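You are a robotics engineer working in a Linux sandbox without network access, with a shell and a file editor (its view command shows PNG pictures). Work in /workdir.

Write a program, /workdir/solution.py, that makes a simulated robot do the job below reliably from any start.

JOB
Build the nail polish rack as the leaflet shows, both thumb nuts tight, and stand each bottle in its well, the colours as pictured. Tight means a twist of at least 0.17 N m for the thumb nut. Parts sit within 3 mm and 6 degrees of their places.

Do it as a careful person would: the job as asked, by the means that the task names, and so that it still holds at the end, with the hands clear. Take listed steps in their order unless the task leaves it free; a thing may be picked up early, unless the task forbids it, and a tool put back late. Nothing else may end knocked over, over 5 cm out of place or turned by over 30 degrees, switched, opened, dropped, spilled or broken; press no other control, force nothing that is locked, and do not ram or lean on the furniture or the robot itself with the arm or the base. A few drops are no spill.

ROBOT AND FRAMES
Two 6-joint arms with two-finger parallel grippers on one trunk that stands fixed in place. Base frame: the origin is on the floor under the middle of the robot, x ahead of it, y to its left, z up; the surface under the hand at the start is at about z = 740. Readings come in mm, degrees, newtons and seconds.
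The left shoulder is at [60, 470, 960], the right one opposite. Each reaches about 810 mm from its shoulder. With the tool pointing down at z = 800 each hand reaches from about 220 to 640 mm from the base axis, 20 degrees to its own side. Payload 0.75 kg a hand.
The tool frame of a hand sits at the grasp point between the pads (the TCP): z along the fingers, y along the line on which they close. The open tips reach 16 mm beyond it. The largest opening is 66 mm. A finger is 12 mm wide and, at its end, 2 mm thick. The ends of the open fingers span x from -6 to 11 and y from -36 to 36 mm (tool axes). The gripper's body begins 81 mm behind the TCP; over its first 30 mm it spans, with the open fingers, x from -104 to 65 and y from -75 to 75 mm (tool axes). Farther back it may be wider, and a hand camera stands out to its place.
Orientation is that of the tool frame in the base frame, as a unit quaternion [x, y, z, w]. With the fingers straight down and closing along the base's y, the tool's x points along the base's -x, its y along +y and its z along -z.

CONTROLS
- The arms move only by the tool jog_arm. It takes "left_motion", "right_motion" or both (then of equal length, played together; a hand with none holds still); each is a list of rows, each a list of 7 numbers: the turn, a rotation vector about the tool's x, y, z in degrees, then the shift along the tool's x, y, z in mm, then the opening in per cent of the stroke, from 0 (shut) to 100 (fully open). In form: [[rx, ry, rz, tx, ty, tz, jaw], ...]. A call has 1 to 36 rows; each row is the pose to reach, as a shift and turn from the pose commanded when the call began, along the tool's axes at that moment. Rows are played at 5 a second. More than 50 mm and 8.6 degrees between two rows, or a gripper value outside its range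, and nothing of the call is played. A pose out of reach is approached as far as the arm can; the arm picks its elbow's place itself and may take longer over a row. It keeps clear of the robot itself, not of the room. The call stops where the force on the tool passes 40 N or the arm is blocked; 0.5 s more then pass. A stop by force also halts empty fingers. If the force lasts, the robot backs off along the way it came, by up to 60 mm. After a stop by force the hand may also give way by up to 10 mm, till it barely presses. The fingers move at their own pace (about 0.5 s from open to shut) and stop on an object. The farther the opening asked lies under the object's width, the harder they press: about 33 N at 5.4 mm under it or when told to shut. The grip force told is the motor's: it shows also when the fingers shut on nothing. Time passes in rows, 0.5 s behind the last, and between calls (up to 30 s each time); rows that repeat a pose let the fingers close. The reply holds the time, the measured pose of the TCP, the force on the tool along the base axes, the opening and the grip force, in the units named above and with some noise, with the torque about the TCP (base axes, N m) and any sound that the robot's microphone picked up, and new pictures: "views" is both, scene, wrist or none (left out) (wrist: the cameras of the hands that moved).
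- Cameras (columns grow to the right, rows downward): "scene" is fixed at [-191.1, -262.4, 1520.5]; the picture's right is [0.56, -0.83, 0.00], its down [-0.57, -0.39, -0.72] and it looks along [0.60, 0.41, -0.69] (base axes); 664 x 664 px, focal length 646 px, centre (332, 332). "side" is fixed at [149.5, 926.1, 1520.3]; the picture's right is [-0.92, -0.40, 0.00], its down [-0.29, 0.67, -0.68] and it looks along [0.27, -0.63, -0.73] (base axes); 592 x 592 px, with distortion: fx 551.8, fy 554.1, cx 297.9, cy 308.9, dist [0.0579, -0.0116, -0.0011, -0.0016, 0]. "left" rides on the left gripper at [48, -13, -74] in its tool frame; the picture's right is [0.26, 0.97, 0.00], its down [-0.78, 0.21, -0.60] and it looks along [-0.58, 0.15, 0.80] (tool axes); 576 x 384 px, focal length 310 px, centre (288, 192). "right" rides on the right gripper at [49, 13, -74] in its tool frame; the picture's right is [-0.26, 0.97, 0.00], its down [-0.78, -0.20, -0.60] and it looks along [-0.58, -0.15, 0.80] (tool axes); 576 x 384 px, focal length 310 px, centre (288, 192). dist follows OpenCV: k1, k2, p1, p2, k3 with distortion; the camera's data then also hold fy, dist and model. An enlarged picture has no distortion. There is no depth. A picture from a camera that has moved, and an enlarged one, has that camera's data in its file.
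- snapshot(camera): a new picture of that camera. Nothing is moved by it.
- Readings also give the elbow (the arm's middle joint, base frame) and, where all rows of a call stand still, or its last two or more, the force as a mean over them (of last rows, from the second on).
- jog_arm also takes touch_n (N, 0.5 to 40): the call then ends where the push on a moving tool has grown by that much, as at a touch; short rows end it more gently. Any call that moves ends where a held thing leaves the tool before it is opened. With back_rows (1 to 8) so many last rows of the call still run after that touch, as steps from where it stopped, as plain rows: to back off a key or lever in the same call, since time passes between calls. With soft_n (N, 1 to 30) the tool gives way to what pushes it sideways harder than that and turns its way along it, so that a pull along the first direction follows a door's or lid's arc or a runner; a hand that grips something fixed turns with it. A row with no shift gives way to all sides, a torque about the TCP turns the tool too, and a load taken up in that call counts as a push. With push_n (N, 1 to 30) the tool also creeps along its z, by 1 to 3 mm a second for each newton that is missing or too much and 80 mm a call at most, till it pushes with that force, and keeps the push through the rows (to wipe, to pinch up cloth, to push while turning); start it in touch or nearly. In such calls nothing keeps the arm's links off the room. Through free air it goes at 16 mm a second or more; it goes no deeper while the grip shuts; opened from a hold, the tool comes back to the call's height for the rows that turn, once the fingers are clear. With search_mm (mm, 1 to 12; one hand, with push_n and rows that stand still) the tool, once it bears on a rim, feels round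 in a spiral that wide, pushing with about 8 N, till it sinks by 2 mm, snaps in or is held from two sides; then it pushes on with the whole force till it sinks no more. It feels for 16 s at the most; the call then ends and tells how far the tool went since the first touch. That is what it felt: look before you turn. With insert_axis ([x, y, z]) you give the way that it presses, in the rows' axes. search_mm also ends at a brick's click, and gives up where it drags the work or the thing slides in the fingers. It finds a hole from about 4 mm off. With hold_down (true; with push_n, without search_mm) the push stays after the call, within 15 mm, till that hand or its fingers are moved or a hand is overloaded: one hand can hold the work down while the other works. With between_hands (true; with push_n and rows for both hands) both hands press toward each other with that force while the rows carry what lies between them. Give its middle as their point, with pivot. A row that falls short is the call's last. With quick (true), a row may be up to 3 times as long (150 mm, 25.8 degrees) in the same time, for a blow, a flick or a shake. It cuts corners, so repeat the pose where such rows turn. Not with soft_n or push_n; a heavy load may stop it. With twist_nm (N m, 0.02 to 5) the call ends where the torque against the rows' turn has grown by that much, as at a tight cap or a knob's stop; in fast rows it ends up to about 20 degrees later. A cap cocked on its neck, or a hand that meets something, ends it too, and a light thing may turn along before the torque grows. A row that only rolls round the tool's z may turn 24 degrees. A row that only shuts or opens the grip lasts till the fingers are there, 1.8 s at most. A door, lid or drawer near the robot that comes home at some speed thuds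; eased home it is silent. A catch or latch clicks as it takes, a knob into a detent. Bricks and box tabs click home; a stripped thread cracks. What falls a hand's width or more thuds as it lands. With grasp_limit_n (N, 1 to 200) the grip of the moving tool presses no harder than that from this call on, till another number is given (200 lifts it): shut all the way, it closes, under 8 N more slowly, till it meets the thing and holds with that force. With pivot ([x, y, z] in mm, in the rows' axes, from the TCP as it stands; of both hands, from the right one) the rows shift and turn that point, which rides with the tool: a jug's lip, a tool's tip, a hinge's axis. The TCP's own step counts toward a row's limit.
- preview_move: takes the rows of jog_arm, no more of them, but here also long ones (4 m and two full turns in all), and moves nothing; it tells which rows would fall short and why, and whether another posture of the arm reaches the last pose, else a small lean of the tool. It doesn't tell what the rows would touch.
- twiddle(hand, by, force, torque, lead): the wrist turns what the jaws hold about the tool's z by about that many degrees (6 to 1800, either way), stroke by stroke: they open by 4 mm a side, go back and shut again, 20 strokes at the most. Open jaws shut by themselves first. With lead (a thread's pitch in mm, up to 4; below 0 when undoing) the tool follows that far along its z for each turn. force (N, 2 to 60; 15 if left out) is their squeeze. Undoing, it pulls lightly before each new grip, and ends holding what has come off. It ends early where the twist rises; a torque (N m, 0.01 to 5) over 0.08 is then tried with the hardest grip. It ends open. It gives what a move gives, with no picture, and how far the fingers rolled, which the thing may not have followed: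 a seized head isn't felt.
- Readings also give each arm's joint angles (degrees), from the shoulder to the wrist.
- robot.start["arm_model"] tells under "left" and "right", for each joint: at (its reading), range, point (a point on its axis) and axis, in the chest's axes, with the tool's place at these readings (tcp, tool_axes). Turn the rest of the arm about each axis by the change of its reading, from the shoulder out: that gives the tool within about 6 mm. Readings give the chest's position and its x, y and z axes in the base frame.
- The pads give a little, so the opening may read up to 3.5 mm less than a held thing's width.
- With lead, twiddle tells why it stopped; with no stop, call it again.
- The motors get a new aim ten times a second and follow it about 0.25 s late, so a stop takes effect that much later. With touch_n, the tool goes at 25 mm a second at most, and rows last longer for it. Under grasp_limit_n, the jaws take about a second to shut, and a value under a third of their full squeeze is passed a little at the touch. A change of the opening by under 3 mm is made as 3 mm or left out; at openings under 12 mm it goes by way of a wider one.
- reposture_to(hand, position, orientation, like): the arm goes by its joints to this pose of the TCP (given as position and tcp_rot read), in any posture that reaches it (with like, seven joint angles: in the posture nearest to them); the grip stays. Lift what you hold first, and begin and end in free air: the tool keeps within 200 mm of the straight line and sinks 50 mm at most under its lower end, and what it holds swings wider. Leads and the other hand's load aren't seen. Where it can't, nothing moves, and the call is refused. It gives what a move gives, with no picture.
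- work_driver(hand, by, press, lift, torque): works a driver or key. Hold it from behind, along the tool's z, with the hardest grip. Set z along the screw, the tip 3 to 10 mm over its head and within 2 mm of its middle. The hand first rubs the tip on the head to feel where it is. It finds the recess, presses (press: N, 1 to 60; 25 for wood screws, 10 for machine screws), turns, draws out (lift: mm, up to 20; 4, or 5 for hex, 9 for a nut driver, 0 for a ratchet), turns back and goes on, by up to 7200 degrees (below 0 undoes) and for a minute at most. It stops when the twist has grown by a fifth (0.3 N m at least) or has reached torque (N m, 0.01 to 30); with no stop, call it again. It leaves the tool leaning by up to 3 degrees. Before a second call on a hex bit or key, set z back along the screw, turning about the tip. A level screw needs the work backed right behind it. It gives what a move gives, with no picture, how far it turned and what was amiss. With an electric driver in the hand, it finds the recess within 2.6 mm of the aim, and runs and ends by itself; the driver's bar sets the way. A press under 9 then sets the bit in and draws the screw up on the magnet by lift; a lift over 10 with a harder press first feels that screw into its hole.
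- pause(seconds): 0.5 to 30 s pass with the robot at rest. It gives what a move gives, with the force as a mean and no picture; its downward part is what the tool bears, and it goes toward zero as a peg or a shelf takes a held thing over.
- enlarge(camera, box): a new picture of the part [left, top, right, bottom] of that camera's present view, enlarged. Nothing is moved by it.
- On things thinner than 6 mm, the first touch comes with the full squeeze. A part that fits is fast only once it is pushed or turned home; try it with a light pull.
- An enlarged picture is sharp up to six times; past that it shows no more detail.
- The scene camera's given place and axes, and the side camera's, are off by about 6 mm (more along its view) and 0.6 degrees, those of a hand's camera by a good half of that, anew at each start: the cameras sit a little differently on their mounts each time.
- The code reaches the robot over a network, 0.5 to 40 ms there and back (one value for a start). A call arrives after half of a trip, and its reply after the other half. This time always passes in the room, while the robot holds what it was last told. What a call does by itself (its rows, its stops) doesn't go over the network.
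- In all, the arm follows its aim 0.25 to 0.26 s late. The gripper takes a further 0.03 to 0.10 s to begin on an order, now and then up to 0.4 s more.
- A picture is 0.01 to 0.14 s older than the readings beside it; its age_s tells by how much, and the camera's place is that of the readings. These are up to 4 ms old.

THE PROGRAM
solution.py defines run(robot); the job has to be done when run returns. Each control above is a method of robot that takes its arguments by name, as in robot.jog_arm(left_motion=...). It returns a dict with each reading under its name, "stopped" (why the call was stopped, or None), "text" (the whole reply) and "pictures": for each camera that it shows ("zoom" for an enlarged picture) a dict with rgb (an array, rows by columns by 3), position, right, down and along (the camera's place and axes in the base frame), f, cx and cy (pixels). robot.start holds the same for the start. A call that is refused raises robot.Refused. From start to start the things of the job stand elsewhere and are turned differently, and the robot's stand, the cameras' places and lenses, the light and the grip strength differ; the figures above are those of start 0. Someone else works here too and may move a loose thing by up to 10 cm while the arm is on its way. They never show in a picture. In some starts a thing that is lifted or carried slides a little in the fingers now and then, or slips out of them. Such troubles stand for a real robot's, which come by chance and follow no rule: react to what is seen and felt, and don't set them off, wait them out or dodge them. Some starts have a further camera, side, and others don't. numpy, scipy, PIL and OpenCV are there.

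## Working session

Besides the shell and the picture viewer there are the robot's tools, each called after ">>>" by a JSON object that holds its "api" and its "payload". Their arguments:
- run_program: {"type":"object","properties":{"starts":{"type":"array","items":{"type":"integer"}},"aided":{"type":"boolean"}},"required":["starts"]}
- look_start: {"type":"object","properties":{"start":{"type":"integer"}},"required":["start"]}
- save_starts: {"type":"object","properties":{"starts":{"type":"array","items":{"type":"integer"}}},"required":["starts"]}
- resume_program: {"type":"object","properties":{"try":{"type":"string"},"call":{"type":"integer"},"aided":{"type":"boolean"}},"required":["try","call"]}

Start 0 reads:
time: 0.0
left_position: [334.8, 116.6, 1038.8]
left_tcp_rot: [0.001, 1.0, 0.006, -0.003]
left_contact_force: [-0.6, 0.4, 0.5]
left_ft_torque: [-0.01, 0.02, 0.0]
left_opening: 66.1
left_gripper_force: 0.0
left_joint angles: [52.2, 18.3, 0.0, 69.3, 0.0, 93.2, 52.0]
left_elbow: [153.0, 350.8, 1226.0]
right_position: [337.6, -106.2, 997.8]
right_tcp_rot: [0.0, 1.0, -0.005, -0.003]
right_contact_force: [-0.9, -0.1, 0.0]
right_ft_torque: [0.02, -0.01, 0.02]
right_opening: 66.1
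right_gripper_force: 0.1
right_joint angles: [52.7, 20.6, 0.0, 73.7, 0.0, 86.5, 52.6]
right_elbow: [157.9, -342.0, 1219.8]
chest position: [-0.2, 0.1, 959.9]
chest axes: [[1.0, -0.0002, 0.0], [0.0002, 1.0, 0.0], [0.0, 0.0, 1.0]]
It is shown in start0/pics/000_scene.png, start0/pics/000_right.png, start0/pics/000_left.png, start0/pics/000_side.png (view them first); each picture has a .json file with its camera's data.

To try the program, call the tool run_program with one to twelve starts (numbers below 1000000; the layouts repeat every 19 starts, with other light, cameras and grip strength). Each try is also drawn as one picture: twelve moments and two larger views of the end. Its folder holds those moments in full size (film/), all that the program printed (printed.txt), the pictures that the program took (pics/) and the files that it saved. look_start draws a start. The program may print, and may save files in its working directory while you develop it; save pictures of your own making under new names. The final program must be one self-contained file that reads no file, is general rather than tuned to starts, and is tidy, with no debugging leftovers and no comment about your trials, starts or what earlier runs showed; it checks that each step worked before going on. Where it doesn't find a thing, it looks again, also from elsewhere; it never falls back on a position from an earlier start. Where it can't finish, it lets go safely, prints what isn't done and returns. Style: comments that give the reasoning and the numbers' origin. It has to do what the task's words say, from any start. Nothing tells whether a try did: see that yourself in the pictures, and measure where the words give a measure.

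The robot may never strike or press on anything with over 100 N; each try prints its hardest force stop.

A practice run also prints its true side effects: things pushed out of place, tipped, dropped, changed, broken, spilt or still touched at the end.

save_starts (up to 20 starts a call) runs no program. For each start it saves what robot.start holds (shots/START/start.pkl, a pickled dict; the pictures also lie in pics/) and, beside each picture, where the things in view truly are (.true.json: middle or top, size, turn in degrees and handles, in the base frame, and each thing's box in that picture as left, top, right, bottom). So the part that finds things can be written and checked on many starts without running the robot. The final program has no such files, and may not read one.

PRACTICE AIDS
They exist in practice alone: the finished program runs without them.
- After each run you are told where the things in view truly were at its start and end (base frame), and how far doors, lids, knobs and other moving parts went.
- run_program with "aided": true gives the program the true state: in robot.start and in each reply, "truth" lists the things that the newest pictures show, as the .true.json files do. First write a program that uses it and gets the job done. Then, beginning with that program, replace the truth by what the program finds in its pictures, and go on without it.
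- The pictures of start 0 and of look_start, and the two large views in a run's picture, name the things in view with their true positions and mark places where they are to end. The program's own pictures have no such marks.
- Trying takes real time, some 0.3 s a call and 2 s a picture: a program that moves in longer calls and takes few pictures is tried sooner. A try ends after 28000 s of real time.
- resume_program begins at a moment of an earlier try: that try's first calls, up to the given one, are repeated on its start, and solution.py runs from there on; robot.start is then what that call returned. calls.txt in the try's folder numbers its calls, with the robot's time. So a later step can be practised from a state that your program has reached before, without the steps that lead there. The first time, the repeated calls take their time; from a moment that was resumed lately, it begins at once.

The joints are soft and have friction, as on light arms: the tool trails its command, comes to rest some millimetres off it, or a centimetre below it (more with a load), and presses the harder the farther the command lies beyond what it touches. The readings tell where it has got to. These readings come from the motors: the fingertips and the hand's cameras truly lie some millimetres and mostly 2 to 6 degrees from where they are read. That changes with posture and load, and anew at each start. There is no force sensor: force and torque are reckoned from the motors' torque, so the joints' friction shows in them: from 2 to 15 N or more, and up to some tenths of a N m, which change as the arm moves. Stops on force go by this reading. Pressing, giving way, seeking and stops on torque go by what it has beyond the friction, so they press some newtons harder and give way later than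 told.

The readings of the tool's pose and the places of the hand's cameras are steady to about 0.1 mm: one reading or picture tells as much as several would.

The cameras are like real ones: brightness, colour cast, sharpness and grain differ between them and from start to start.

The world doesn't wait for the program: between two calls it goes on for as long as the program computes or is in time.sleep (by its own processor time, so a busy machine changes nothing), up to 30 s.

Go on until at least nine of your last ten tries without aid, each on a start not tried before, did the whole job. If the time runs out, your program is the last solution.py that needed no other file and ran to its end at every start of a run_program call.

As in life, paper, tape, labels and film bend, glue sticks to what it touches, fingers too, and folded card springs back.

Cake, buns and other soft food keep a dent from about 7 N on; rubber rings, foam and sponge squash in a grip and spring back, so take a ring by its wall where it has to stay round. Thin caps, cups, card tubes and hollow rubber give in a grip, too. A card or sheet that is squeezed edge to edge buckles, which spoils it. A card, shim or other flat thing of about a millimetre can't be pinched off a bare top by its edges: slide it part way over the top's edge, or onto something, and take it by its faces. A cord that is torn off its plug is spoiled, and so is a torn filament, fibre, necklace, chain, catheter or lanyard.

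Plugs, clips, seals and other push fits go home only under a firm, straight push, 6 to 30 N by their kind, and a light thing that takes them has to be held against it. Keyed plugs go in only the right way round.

```bash
cd /workdir; ls -laR . | head -60; cat start0/pics/*.json; nproc; free -g; python3 -c "import numpy, scipy, cv2, PIL; print(numpy.__version__, scipy.__version__, cv2.__version__, PIL.__version__)"
```

```text
.:
total 16
drwxr-xr-x  4 agent agent 4096 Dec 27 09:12 .
drwxr-xr-x 22 root  root  4096 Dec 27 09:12 ..
drwxr-xr-x  2 agent agent 4096 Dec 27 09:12 pics
drwxr-xr-x  3 agent agent 4096 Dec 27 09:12 start0

./pics:
total 8
drwxr-xr-x 2 agent agent 4096 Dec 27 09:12 .
drwxr-xr-x 4 agent agent 4096 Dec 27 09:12 ..

./start0:
total 12
drwxr-xr-x 3 agent agent 4096 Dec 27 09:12 .
drwxr-xr-x 4 agent agent 4096 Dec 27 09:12 ..
drwxr-xr-x 2 agent agent 4096 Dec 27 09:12 pics

./start0/pics:
total 1804
drwxr-xr-x 2 agent agent   4096 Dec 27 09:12 .
drwxr-xr-x 3 agent agent   4096 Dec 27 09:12 ..
-rw-r--r-- 1 agent agent    196 Jan  1  1970 000_left.json
-rw-r--r-- 1 agent agent 363916 Jan  1  1970 000_left.png
-rw-r--r-- 1 agent agent    195 Jan  1  1970 000_right.json
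-rw-r--r-- 1 agent agent 317440 Jan  1  1970 000_right.png
-rw-r--r-- 1 agent agent    197 Jan  1  1970 000_scene.json
-rw-r--r-- 1 agent agent 627806 Jan  1  1970 000_scene.png
-rw-r--r-- 1 agent agent    276 Jan  1  1970 000_side.json
-rw-r--r-- 1 agent agent 504674 Jan  1  1970 000_side.png
{"position": [286.6, 103.1, 1112.8], "right": [-0.2548, 0.9669, 0.0126], "down": [0.7799, 0.1978, 0.5939], "along": [0.5717, 0.1612, -0.8045], "f": 309.6, "cx": 288.0, "cy": 192.0, "age_s": 0.038}{"position": [289.7, -93.0, 1072.8], "right": [0.2541, 0.9671, -0.012], "down": [0.78, -0.1977, 0.5937], "along": [0.5718, -0.1603, -0.8046], "f": 309.6, "cx": 288.0, "cy": 192.0, "age_s": 0.051}{"position": [-191.1, -262.4, 1520.5], "right": [0.5627, -0.8267, 0.0], "down": [-0.5726, -0.3897, -0.7213], "along": [0.5963, 0.4059, -0.6926], "f": 646.2, "cx": 332.0, "cy": 332.0, "age_s": 0.08}{"position": [149.5, 926.1, 1520.3], "right": [-0.9182, -0.3962, 0.0], "down": [-0.2898, 0.6715, -0.682], "along": [0.2702, -0.6262, -0.7314], "f": 551.8, "cx": 297.9, "cy": 308.9, "fy": 554.1, "dist": [0.0579, -0.0116, -0.0011, -0.0016, 0], "model": "radial", "age_s": 0.065}2
               total        used        free      shared  buff/cache   available
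Mem:               3           0           3           0           0           3
Swap:              0           0           0
2.3.5 1.16.1 4.12.0 12.3.0
```

View /workdir/start0/pics/000_scene.png

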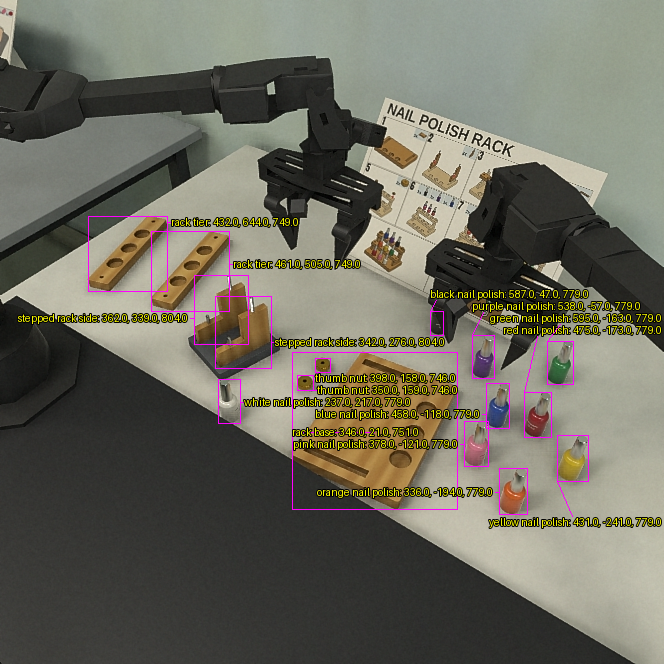

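View /workdir/start0/pics/000_right.png

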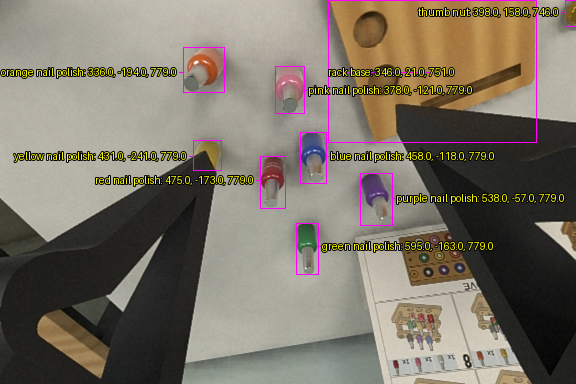

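View /workdir/start0/pics/000_left.png

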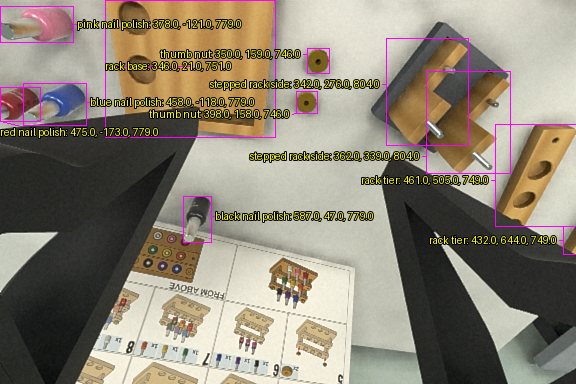

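View /workdir/start0/pics/000_side.png

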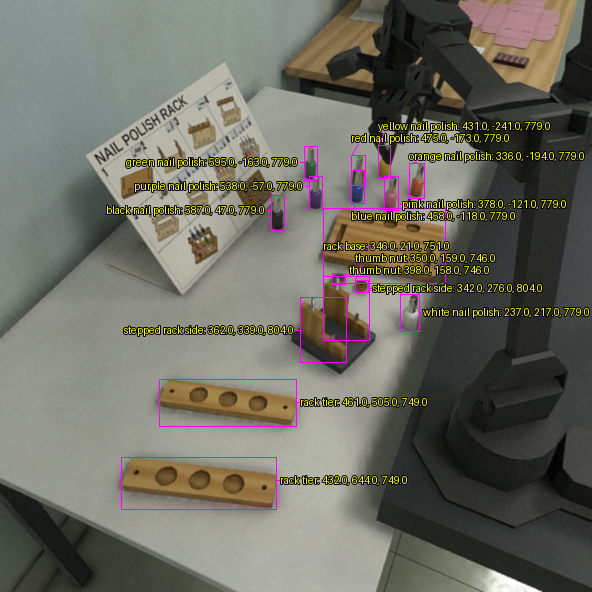

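>>> {"api": "save_starts", "payload": {"starts": [0,1,2,3,4,5,6,7,8,9,10,11,12,13,14,15,16,17,18]}}

```text
shots/0: start.pkl, pics/000_scene.true.json, pics/000_right.true.json, pics/000_left.true.json, pics/000_side.true.json
shots/1: start.pkl, pics/000_scene.true.json, pics/000_right.true.json, pics/000_left.true.json, pics/000_side.true.json
shots/2: start.pkl, pics/000_scene.true.json, pics/000_right.true.json, pics/000_left.true.json, pics/000_side.true.json
shots/3: start.pkl, pics/000_scene.true.json, pics/000_right.true.json, pics/000_left.true.json, pics/000_side.true.json
shots/4: start.pkl, pics/000_scene.true.json, pics/000_right.true.json, pics/000_left.true.json, pics/000_side.true.json
shots/5: start.pkl, pics/000_scene.true.json, pics/000_right.true.json, pics/000_left.true.json, pics/000_side.true.json
shots/6: start.pkl, pics/000_scene.true.json, pics/000_right.true.json, pics/000_left.true.json, pics/000_side.true.json
shots/7: start.pkl, pics/000_scene.true.json, pics/000_right.true.json, pics/000_left.true.json, pics/000_side.true.json
shots/8: start.pkl, pics/000_scene.true.json, pics/000_right.true.json, pics/000_left.true.json, pics/000_side.true.json
shots/9: start.pkl, pics/000_scene.true.json, pics/000_right.true.json, pics/000_left.true.json, pics/000_side.true.json
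shots/10: start.pkl, pics/000_scene.true.json, pics/000_right.true.json, pics/000_left.true.json, pics/000_side.true.json
shots/11: start.pkl, pics/000_scene.true.json, pics/000_right.true.json, pics/000_left.true.json, pics/000_side.true.json
shots/12: start.pkl, pics/000_scene.true.json, pics/000_right.true.json, pics/000_left.true.json, pics/000_side.true.json
shots/13: start.pkl, pics/000_scene.true.json, pics/000_right.true.json, pics/000_left.true.json, pics/000_side.true.json
shots/14: start.pkl, pics/000_scene.true.json, pics/000_right.true.json, pics/000_left.true.json, pics/000_side.true.json
shots/15: start.pkl, pics/000_scene.true.json, pics/000_right.true.json, pics/000_left.true.json, pics/000_side.true.json
shots/16: start.pkl, pics/000_scene.true.json, pics/000_right.true.json, pics/000_left.true.json, pics/000_side.true.json
shots/17: start.pkl, pics/000_scene.true.json, pics/000_right.true.json, pics/000_left.true.json, pics/000_side.true.json
shots/18: start.pkl, pics/000_scene.true.json, pics/000_right.true.json, pics/000_left.true.json, pics/000_side.true.json
```

```bash
cd /workdir; ls -R shots/0 shots/1; cat shots/0/pics/000_scene.true.json; python3 -c "
import pickle
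d=pickle.load(open('shots/0/start.pkl','rb'))
for k,v in d.items():
    if k=='pictures':
        for c,p in v.items(): print(c,{a:(b.shape if a=='rgb' else b) for a,b in p.items()})
    else: print(k,':',v)
"
```

```text
shots/0:
pics
start.pkl

shots/0/pics:
000_left.json
000_left.png
000_left.true.json
000_right.json
000_right.png
000_right.true.json
000_scene.json
000_scene.png
000_scene.true.json
000_side.json
000_side.png
000_side.true.json

shots/1:
pics
start.pkl

shots/1/pics:
000_left.json
000_left.png
000_left.true.json
000_right.json
000_right.png
000_right.true.json
000_scene.json
000_scene.png
000_scene.true.json
000_side.json
000_side.png
000_side.true.json
{"time_s": 0.0, "things": [{"name": "rack base", "centre": [346.0, 21.0, 751.0], "size": [230.0, 165.0, 22.0], "yaw": 7.0, "tilt": 0, "foot_top_z": [740.0, 762.0], "box": [292, 352, 457, 509]}, {"name": "stepped rack side", "centre": [362.0, 339.0, 804.0], "size": [12.0, 96.0, 117.0], "yaw": -107.0, "tilt": 0, "foot_top_z": [746.0, 863.0], "box": [194, 275, 248, 344]}, {"name": "rack tier", "centre": [432.0, 644.0, 749.0], "size": [220.0, 44.0, 18.0], "yaw": 16.0, "tilt": 0, "foot_top_z": [740.0, 758.0], "box": [88, 216, 167, 291]}, {"name": "stepped rack side", "centre": [342.0, 276.0, 804.0], "size": [12.0, 96.0, 117.0], "yaw": -107.0, "tilt": 0, "foot_top_z": [746.0, 863.0], "box": [215, 296, 271, 368]}, {"name": "rack tier", "centre": [461.0, 505.0, 749.0], "size": [220.0, 44.0, 18.0], "yaw": -166.0, "tilt": 0, "foot_top_z": [740.0, 758.0], "box": [151, 231, 229, 311]}, {"name": "red nail polish", "centre": [475.0, -173.0, 779.0], "size": [29.0, 29.0, 78.0], "yaw": -106.0, "tilt": 0, "foot_top_z": [740.0, 818.0], "box": [524, 392, 551, 437]}, {"name": "pink nail polish", "centre": [378.0, -121.0, 779.0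], "size": [29.0, 29.0, 78.0], "yaw": 0.0, "tilt": 0, "foot_top_z": [740.0, 818.0], "box": [464, 421, 488, 466]}, {"name": "white nail polish", "centre": [237.0, 217.0, 779.0], "size": [29.0, 29.0, 78.0], "yaw": 38.0, "tilt": 0, "foot_top_z": [740.0, 818.0], "box": [218, 379, 240, 423]}, {"name": "orange nail polish", "centre": [336.0, -194.0, 779.0], "size": [29.0, 29.0, 78.0], "yaw": 9.0, "tilt": 0, "foot_top_z": [740.0, 818.0], "box": [499, 468, 527, 514]}, {"name": "yellow nail polish", "centre": [431.0, -241.0, 779.0], "size": [29.0, 29.0, 78.0], "yaw": 22.0, "tilt": 0, "foot_top_z": [740.0, 818.0], "box": [557, 435, 588, 481]}, {"name": "green nail polish", "centre": [595.0, -163.0, 779.0], "size": [29.0, 29.0, 78.0], "yaw": 95.0, "tilt": 0, "foot_top_z": [740.0, 818.0], "box": [547, 341, 573, 384]}, {"name": "blue nail polish", "centre": [458.0, -118.0, 779.0], "size": [29.0, 29.0, 78.0], "yaw": 22.0, "tilt": 0, "foot_top_z": [740.0, 818.0], "box": [486, 383, 509, 428]}, {"name": "purple nail polish", "centre": [538.0, -57.0, 779.0], "size": [29.0, 29.0, 78.0], "yaw": 121.0, "tilt": 0, "foot_top_z": [740.0, 818.0], "box": [472, 335, 494, 378]}, {"name": "black nail polish", "centre": [587.0, 47.0, 779.0], "size": [29.0, 29.0, 78.0], "yaw": -43.0, "tilt": 0, "foot_top_z": [740.0, 818.0], "box": [430, 311, 443, 335]}, {"name": "thumb nut", "centre": [398.0, 158.0, 746.0], "size": [25.0, 25.0, 13.0], "yaw": 147.0, "tilt": 0, "foot_top_z": [740.0, 753.0], "box": [315, 358, 330, 372]}, {"name": "thumb nut", "centre": [350.0, 159.0, 746.0], "size": [25.0, 25.0, 13.0], "yaw": 74.0, "tilt": 0, "foot_top_z": [740.0, 753.0], "box": [297, 375, 313, 390]}]}stopped : None
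text : time: 0.0
left_position: [334.8, 116.6, 1038.8]
left_tcp_rot: [0.001, 1.0, 0.006, -0.003]
left_contact_force: [-0.6, 0.4, 0.5]
left_ft_torque: [-0.01, 0.02, 0.0]
left_opening: 66.1
left_gripper_force: 0.0
left_joint angles: [52.2, 18.3, 0.0, 69.3, 0.0, 93.2, 52.0]
left_elbow: [153.0, 350.8, 1226.0]
right_position: [337.6, -106.2, 997.8]
right_tcp_rot: [0.0, 1.0, -0.005, -0.003]
right_contact_force: [-0.9, -0.1, 0.0]
right_ft_torque: [0.02, -0.01, 0.02]
right_opening: 66.1
right_gripper_force: 0.1
right_joint angles: [52.7, 20.6, 0.0, 73.7, 0.0, 86.5, 52.6]
right_elbow: [157.9, -342.0, 1219.8]
chest position: [-0.2, 0.1, 959.9]
chest axes: [[1.0, -0.0002, 0.0], [0.0002, 1.0, 0.0], [0.0, 0.0, 1.0]]
time : 0.0
left_position : [334.8, 116.6, 1038.8]
left_tcp_rot : [0.001, 1.0, 0.006, -0.003]
left_contact_force : [-0.6, 0.4, 0.5]
left_ft_torque : [-0.01, 0.02, 0.0]
left_opening : 66.1
left_gripper_force : 0.0
left_joint angles : [52.2, 18.3, 0.0, 69.3, 0.0, 93.2, 52.0]
left_elbow : [153.0, 350.8, 1226.0]
right_position : [337.6, -106.2, 997.8]
right_tcp_rot : [0.0, 1.0, -0.005, -0.003]
right_contact_force : [-0.9, -0.1, 0.0]
right_ft_torque : [0.02, -0.01, 0.02]
right_opening : 66.1
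right_gripper_force : 0.1
right_joint angles : [52.7, 20.6, 0.0, 73.7, 0.0, 86.5, 52.6]
right_elbow : [157.9, -342.0, 1219.8]
chest position : [-0.2, 0.1, 959.9]
chest axes : [[1.0, -0.0002, 0.0], [0.0002, 1.0, 0.0], [0.0, 0.0, 1.0]]
scene {'position': array([-191.1, -262.4, 1520.5]), 'right': array([ 0.5627, -0.8267,  0.    ]), 'down': array([-0.5726, -0.3897, -0.7213]), 'along': array([ 0.5963,  0.4059, -0.6926]), 'f': 646.2, 'cx': 332.0, 'cy': 332.0, 'age_s': 0.08, 'rgb': (664, 664, 3)}
right {'position': array([ 289.7,  -93. , 1072.8]), 'right': array([ 0.2541,  0.9671, -0.012 ]), 'down': array([ 0.78  , -0.1977,  0.5937]), 'along': array([ 0.5718, -0.1603, -0.8046]), 'f': 309.6, 'cx': 288.0, 'cy': 192.0, 'age_s': 0.051, 'rgb': (384, 576, 3)}
left {'position': array([ 286.6,  103.1, 1112.8]), 'right': array([-0.2548,  0.9669,  0.0126]), 'down': array([0.7799, 0.1978, 0.5939]), 'along': array([ 0.5717,  0.1612, -0.8045]), 'f': 309.6, 'cx': 288.0, 'cy': 192.0, 'age_s': 0.038, 'rgb': (384, 576, 3)}
side {'position': array([ 149.5,  926.1, 1520.3]), 'right': array([-0.9182, -0.3962,  0.    ]), 'down': array([-0.2898,  0.6715, -0.682 ]), 'along': array([ 0.2702, -0.6262, -0.7314]), 'f': 551.8, 'cx': 297.9, 'cy': 308.9, 'fy': 554.1, 'dist': array([ 0.0579, -0.0116, -0.0011, -0.0016,  0.    ]), 'model': 'radial', 'age_s': 0.065, 'rgb': (592, 592, 3)}
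arm_model : {'left': {'at': [52.15, 18.3, 0.0, 69.3, -0.02, 93.21, 52.01], 'range': [[-175.0, 175.0], [-104.0, 70.0], [0.0, 0.0], [2.0, 178.0], [-175.0, 175.0], [-105.0, 126.0], [-175.0, 175.0]], 'point': [[60.0, 470.0, -48.0], [60.0, 470.0, 0.0], [60.0, 470.0, 0.0], [152.5, 351.0, 266.1], [275.1, 193.2, 274.5], [336.4, 114.3, 278.7], [335.5, 115.5, 173.9]], 'axis': [[0.0, 0.0, -1.0], [0.7897, 0.6135, 0.0], [0.0, 0.0, 0.0], [0.7897, 0.6135, 0.0], [-0.613, 0.789, -0.0418], [0.7897, 0.6136, 0.0004], [0.0085, -0.0115, 0.9999]], 'slides': [False, False, False, False, False, False, False], 'tcp': [334.8, 116.6, 78.9], 'tool_axes': [[-1.0, 0.0016, 0.0077], [0.0017, 0.9999, 0.0115], [-0.0077, 0.0115, -0.9999]]}, 'right': {'at': [52.67, 20.56, 0.0, 73.7, 0.03, 86.51, 52.56], 'range': [[-175.0, 175.0], [-104.0, 70.0], [0.0, 0.0], [2.0, 178.0], [-175.0, 175.0], [-105.0, 126.0], [-175.0, 175.0]], 'point': [[60.0, -470.0, -48.1], [60.0, -470.0, 0.0], [60.0, -470.0, 0.0], [157.7, -341.9, 260.0], [278.6, -183.3, 245.1], [339.1, -104.0, 237.7], [338.2, -105.1, 132.9]], 'axis': [[0.0, 0.0, 1.0], [-0.7952, 0.6064, 0.0], [0.0, 0.0, 0.0], [-0.7952, 0.6064, 0.0], [0.6047, 0.793, -0.0744], [-0.7951, 0.6064, 0.0005], [-0.0086, -0.0105, -0.9999]], 'slides': [False, False, False, False, False, False, False], 'tcp': [337.5, -106.1, 37.9], 'tool_axes': [[-1.0, -0.001, 0.0078], [-0.0011, 0.9999, -0.0105], [-0.0078, -0.0105, -0.9999]]}}
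```

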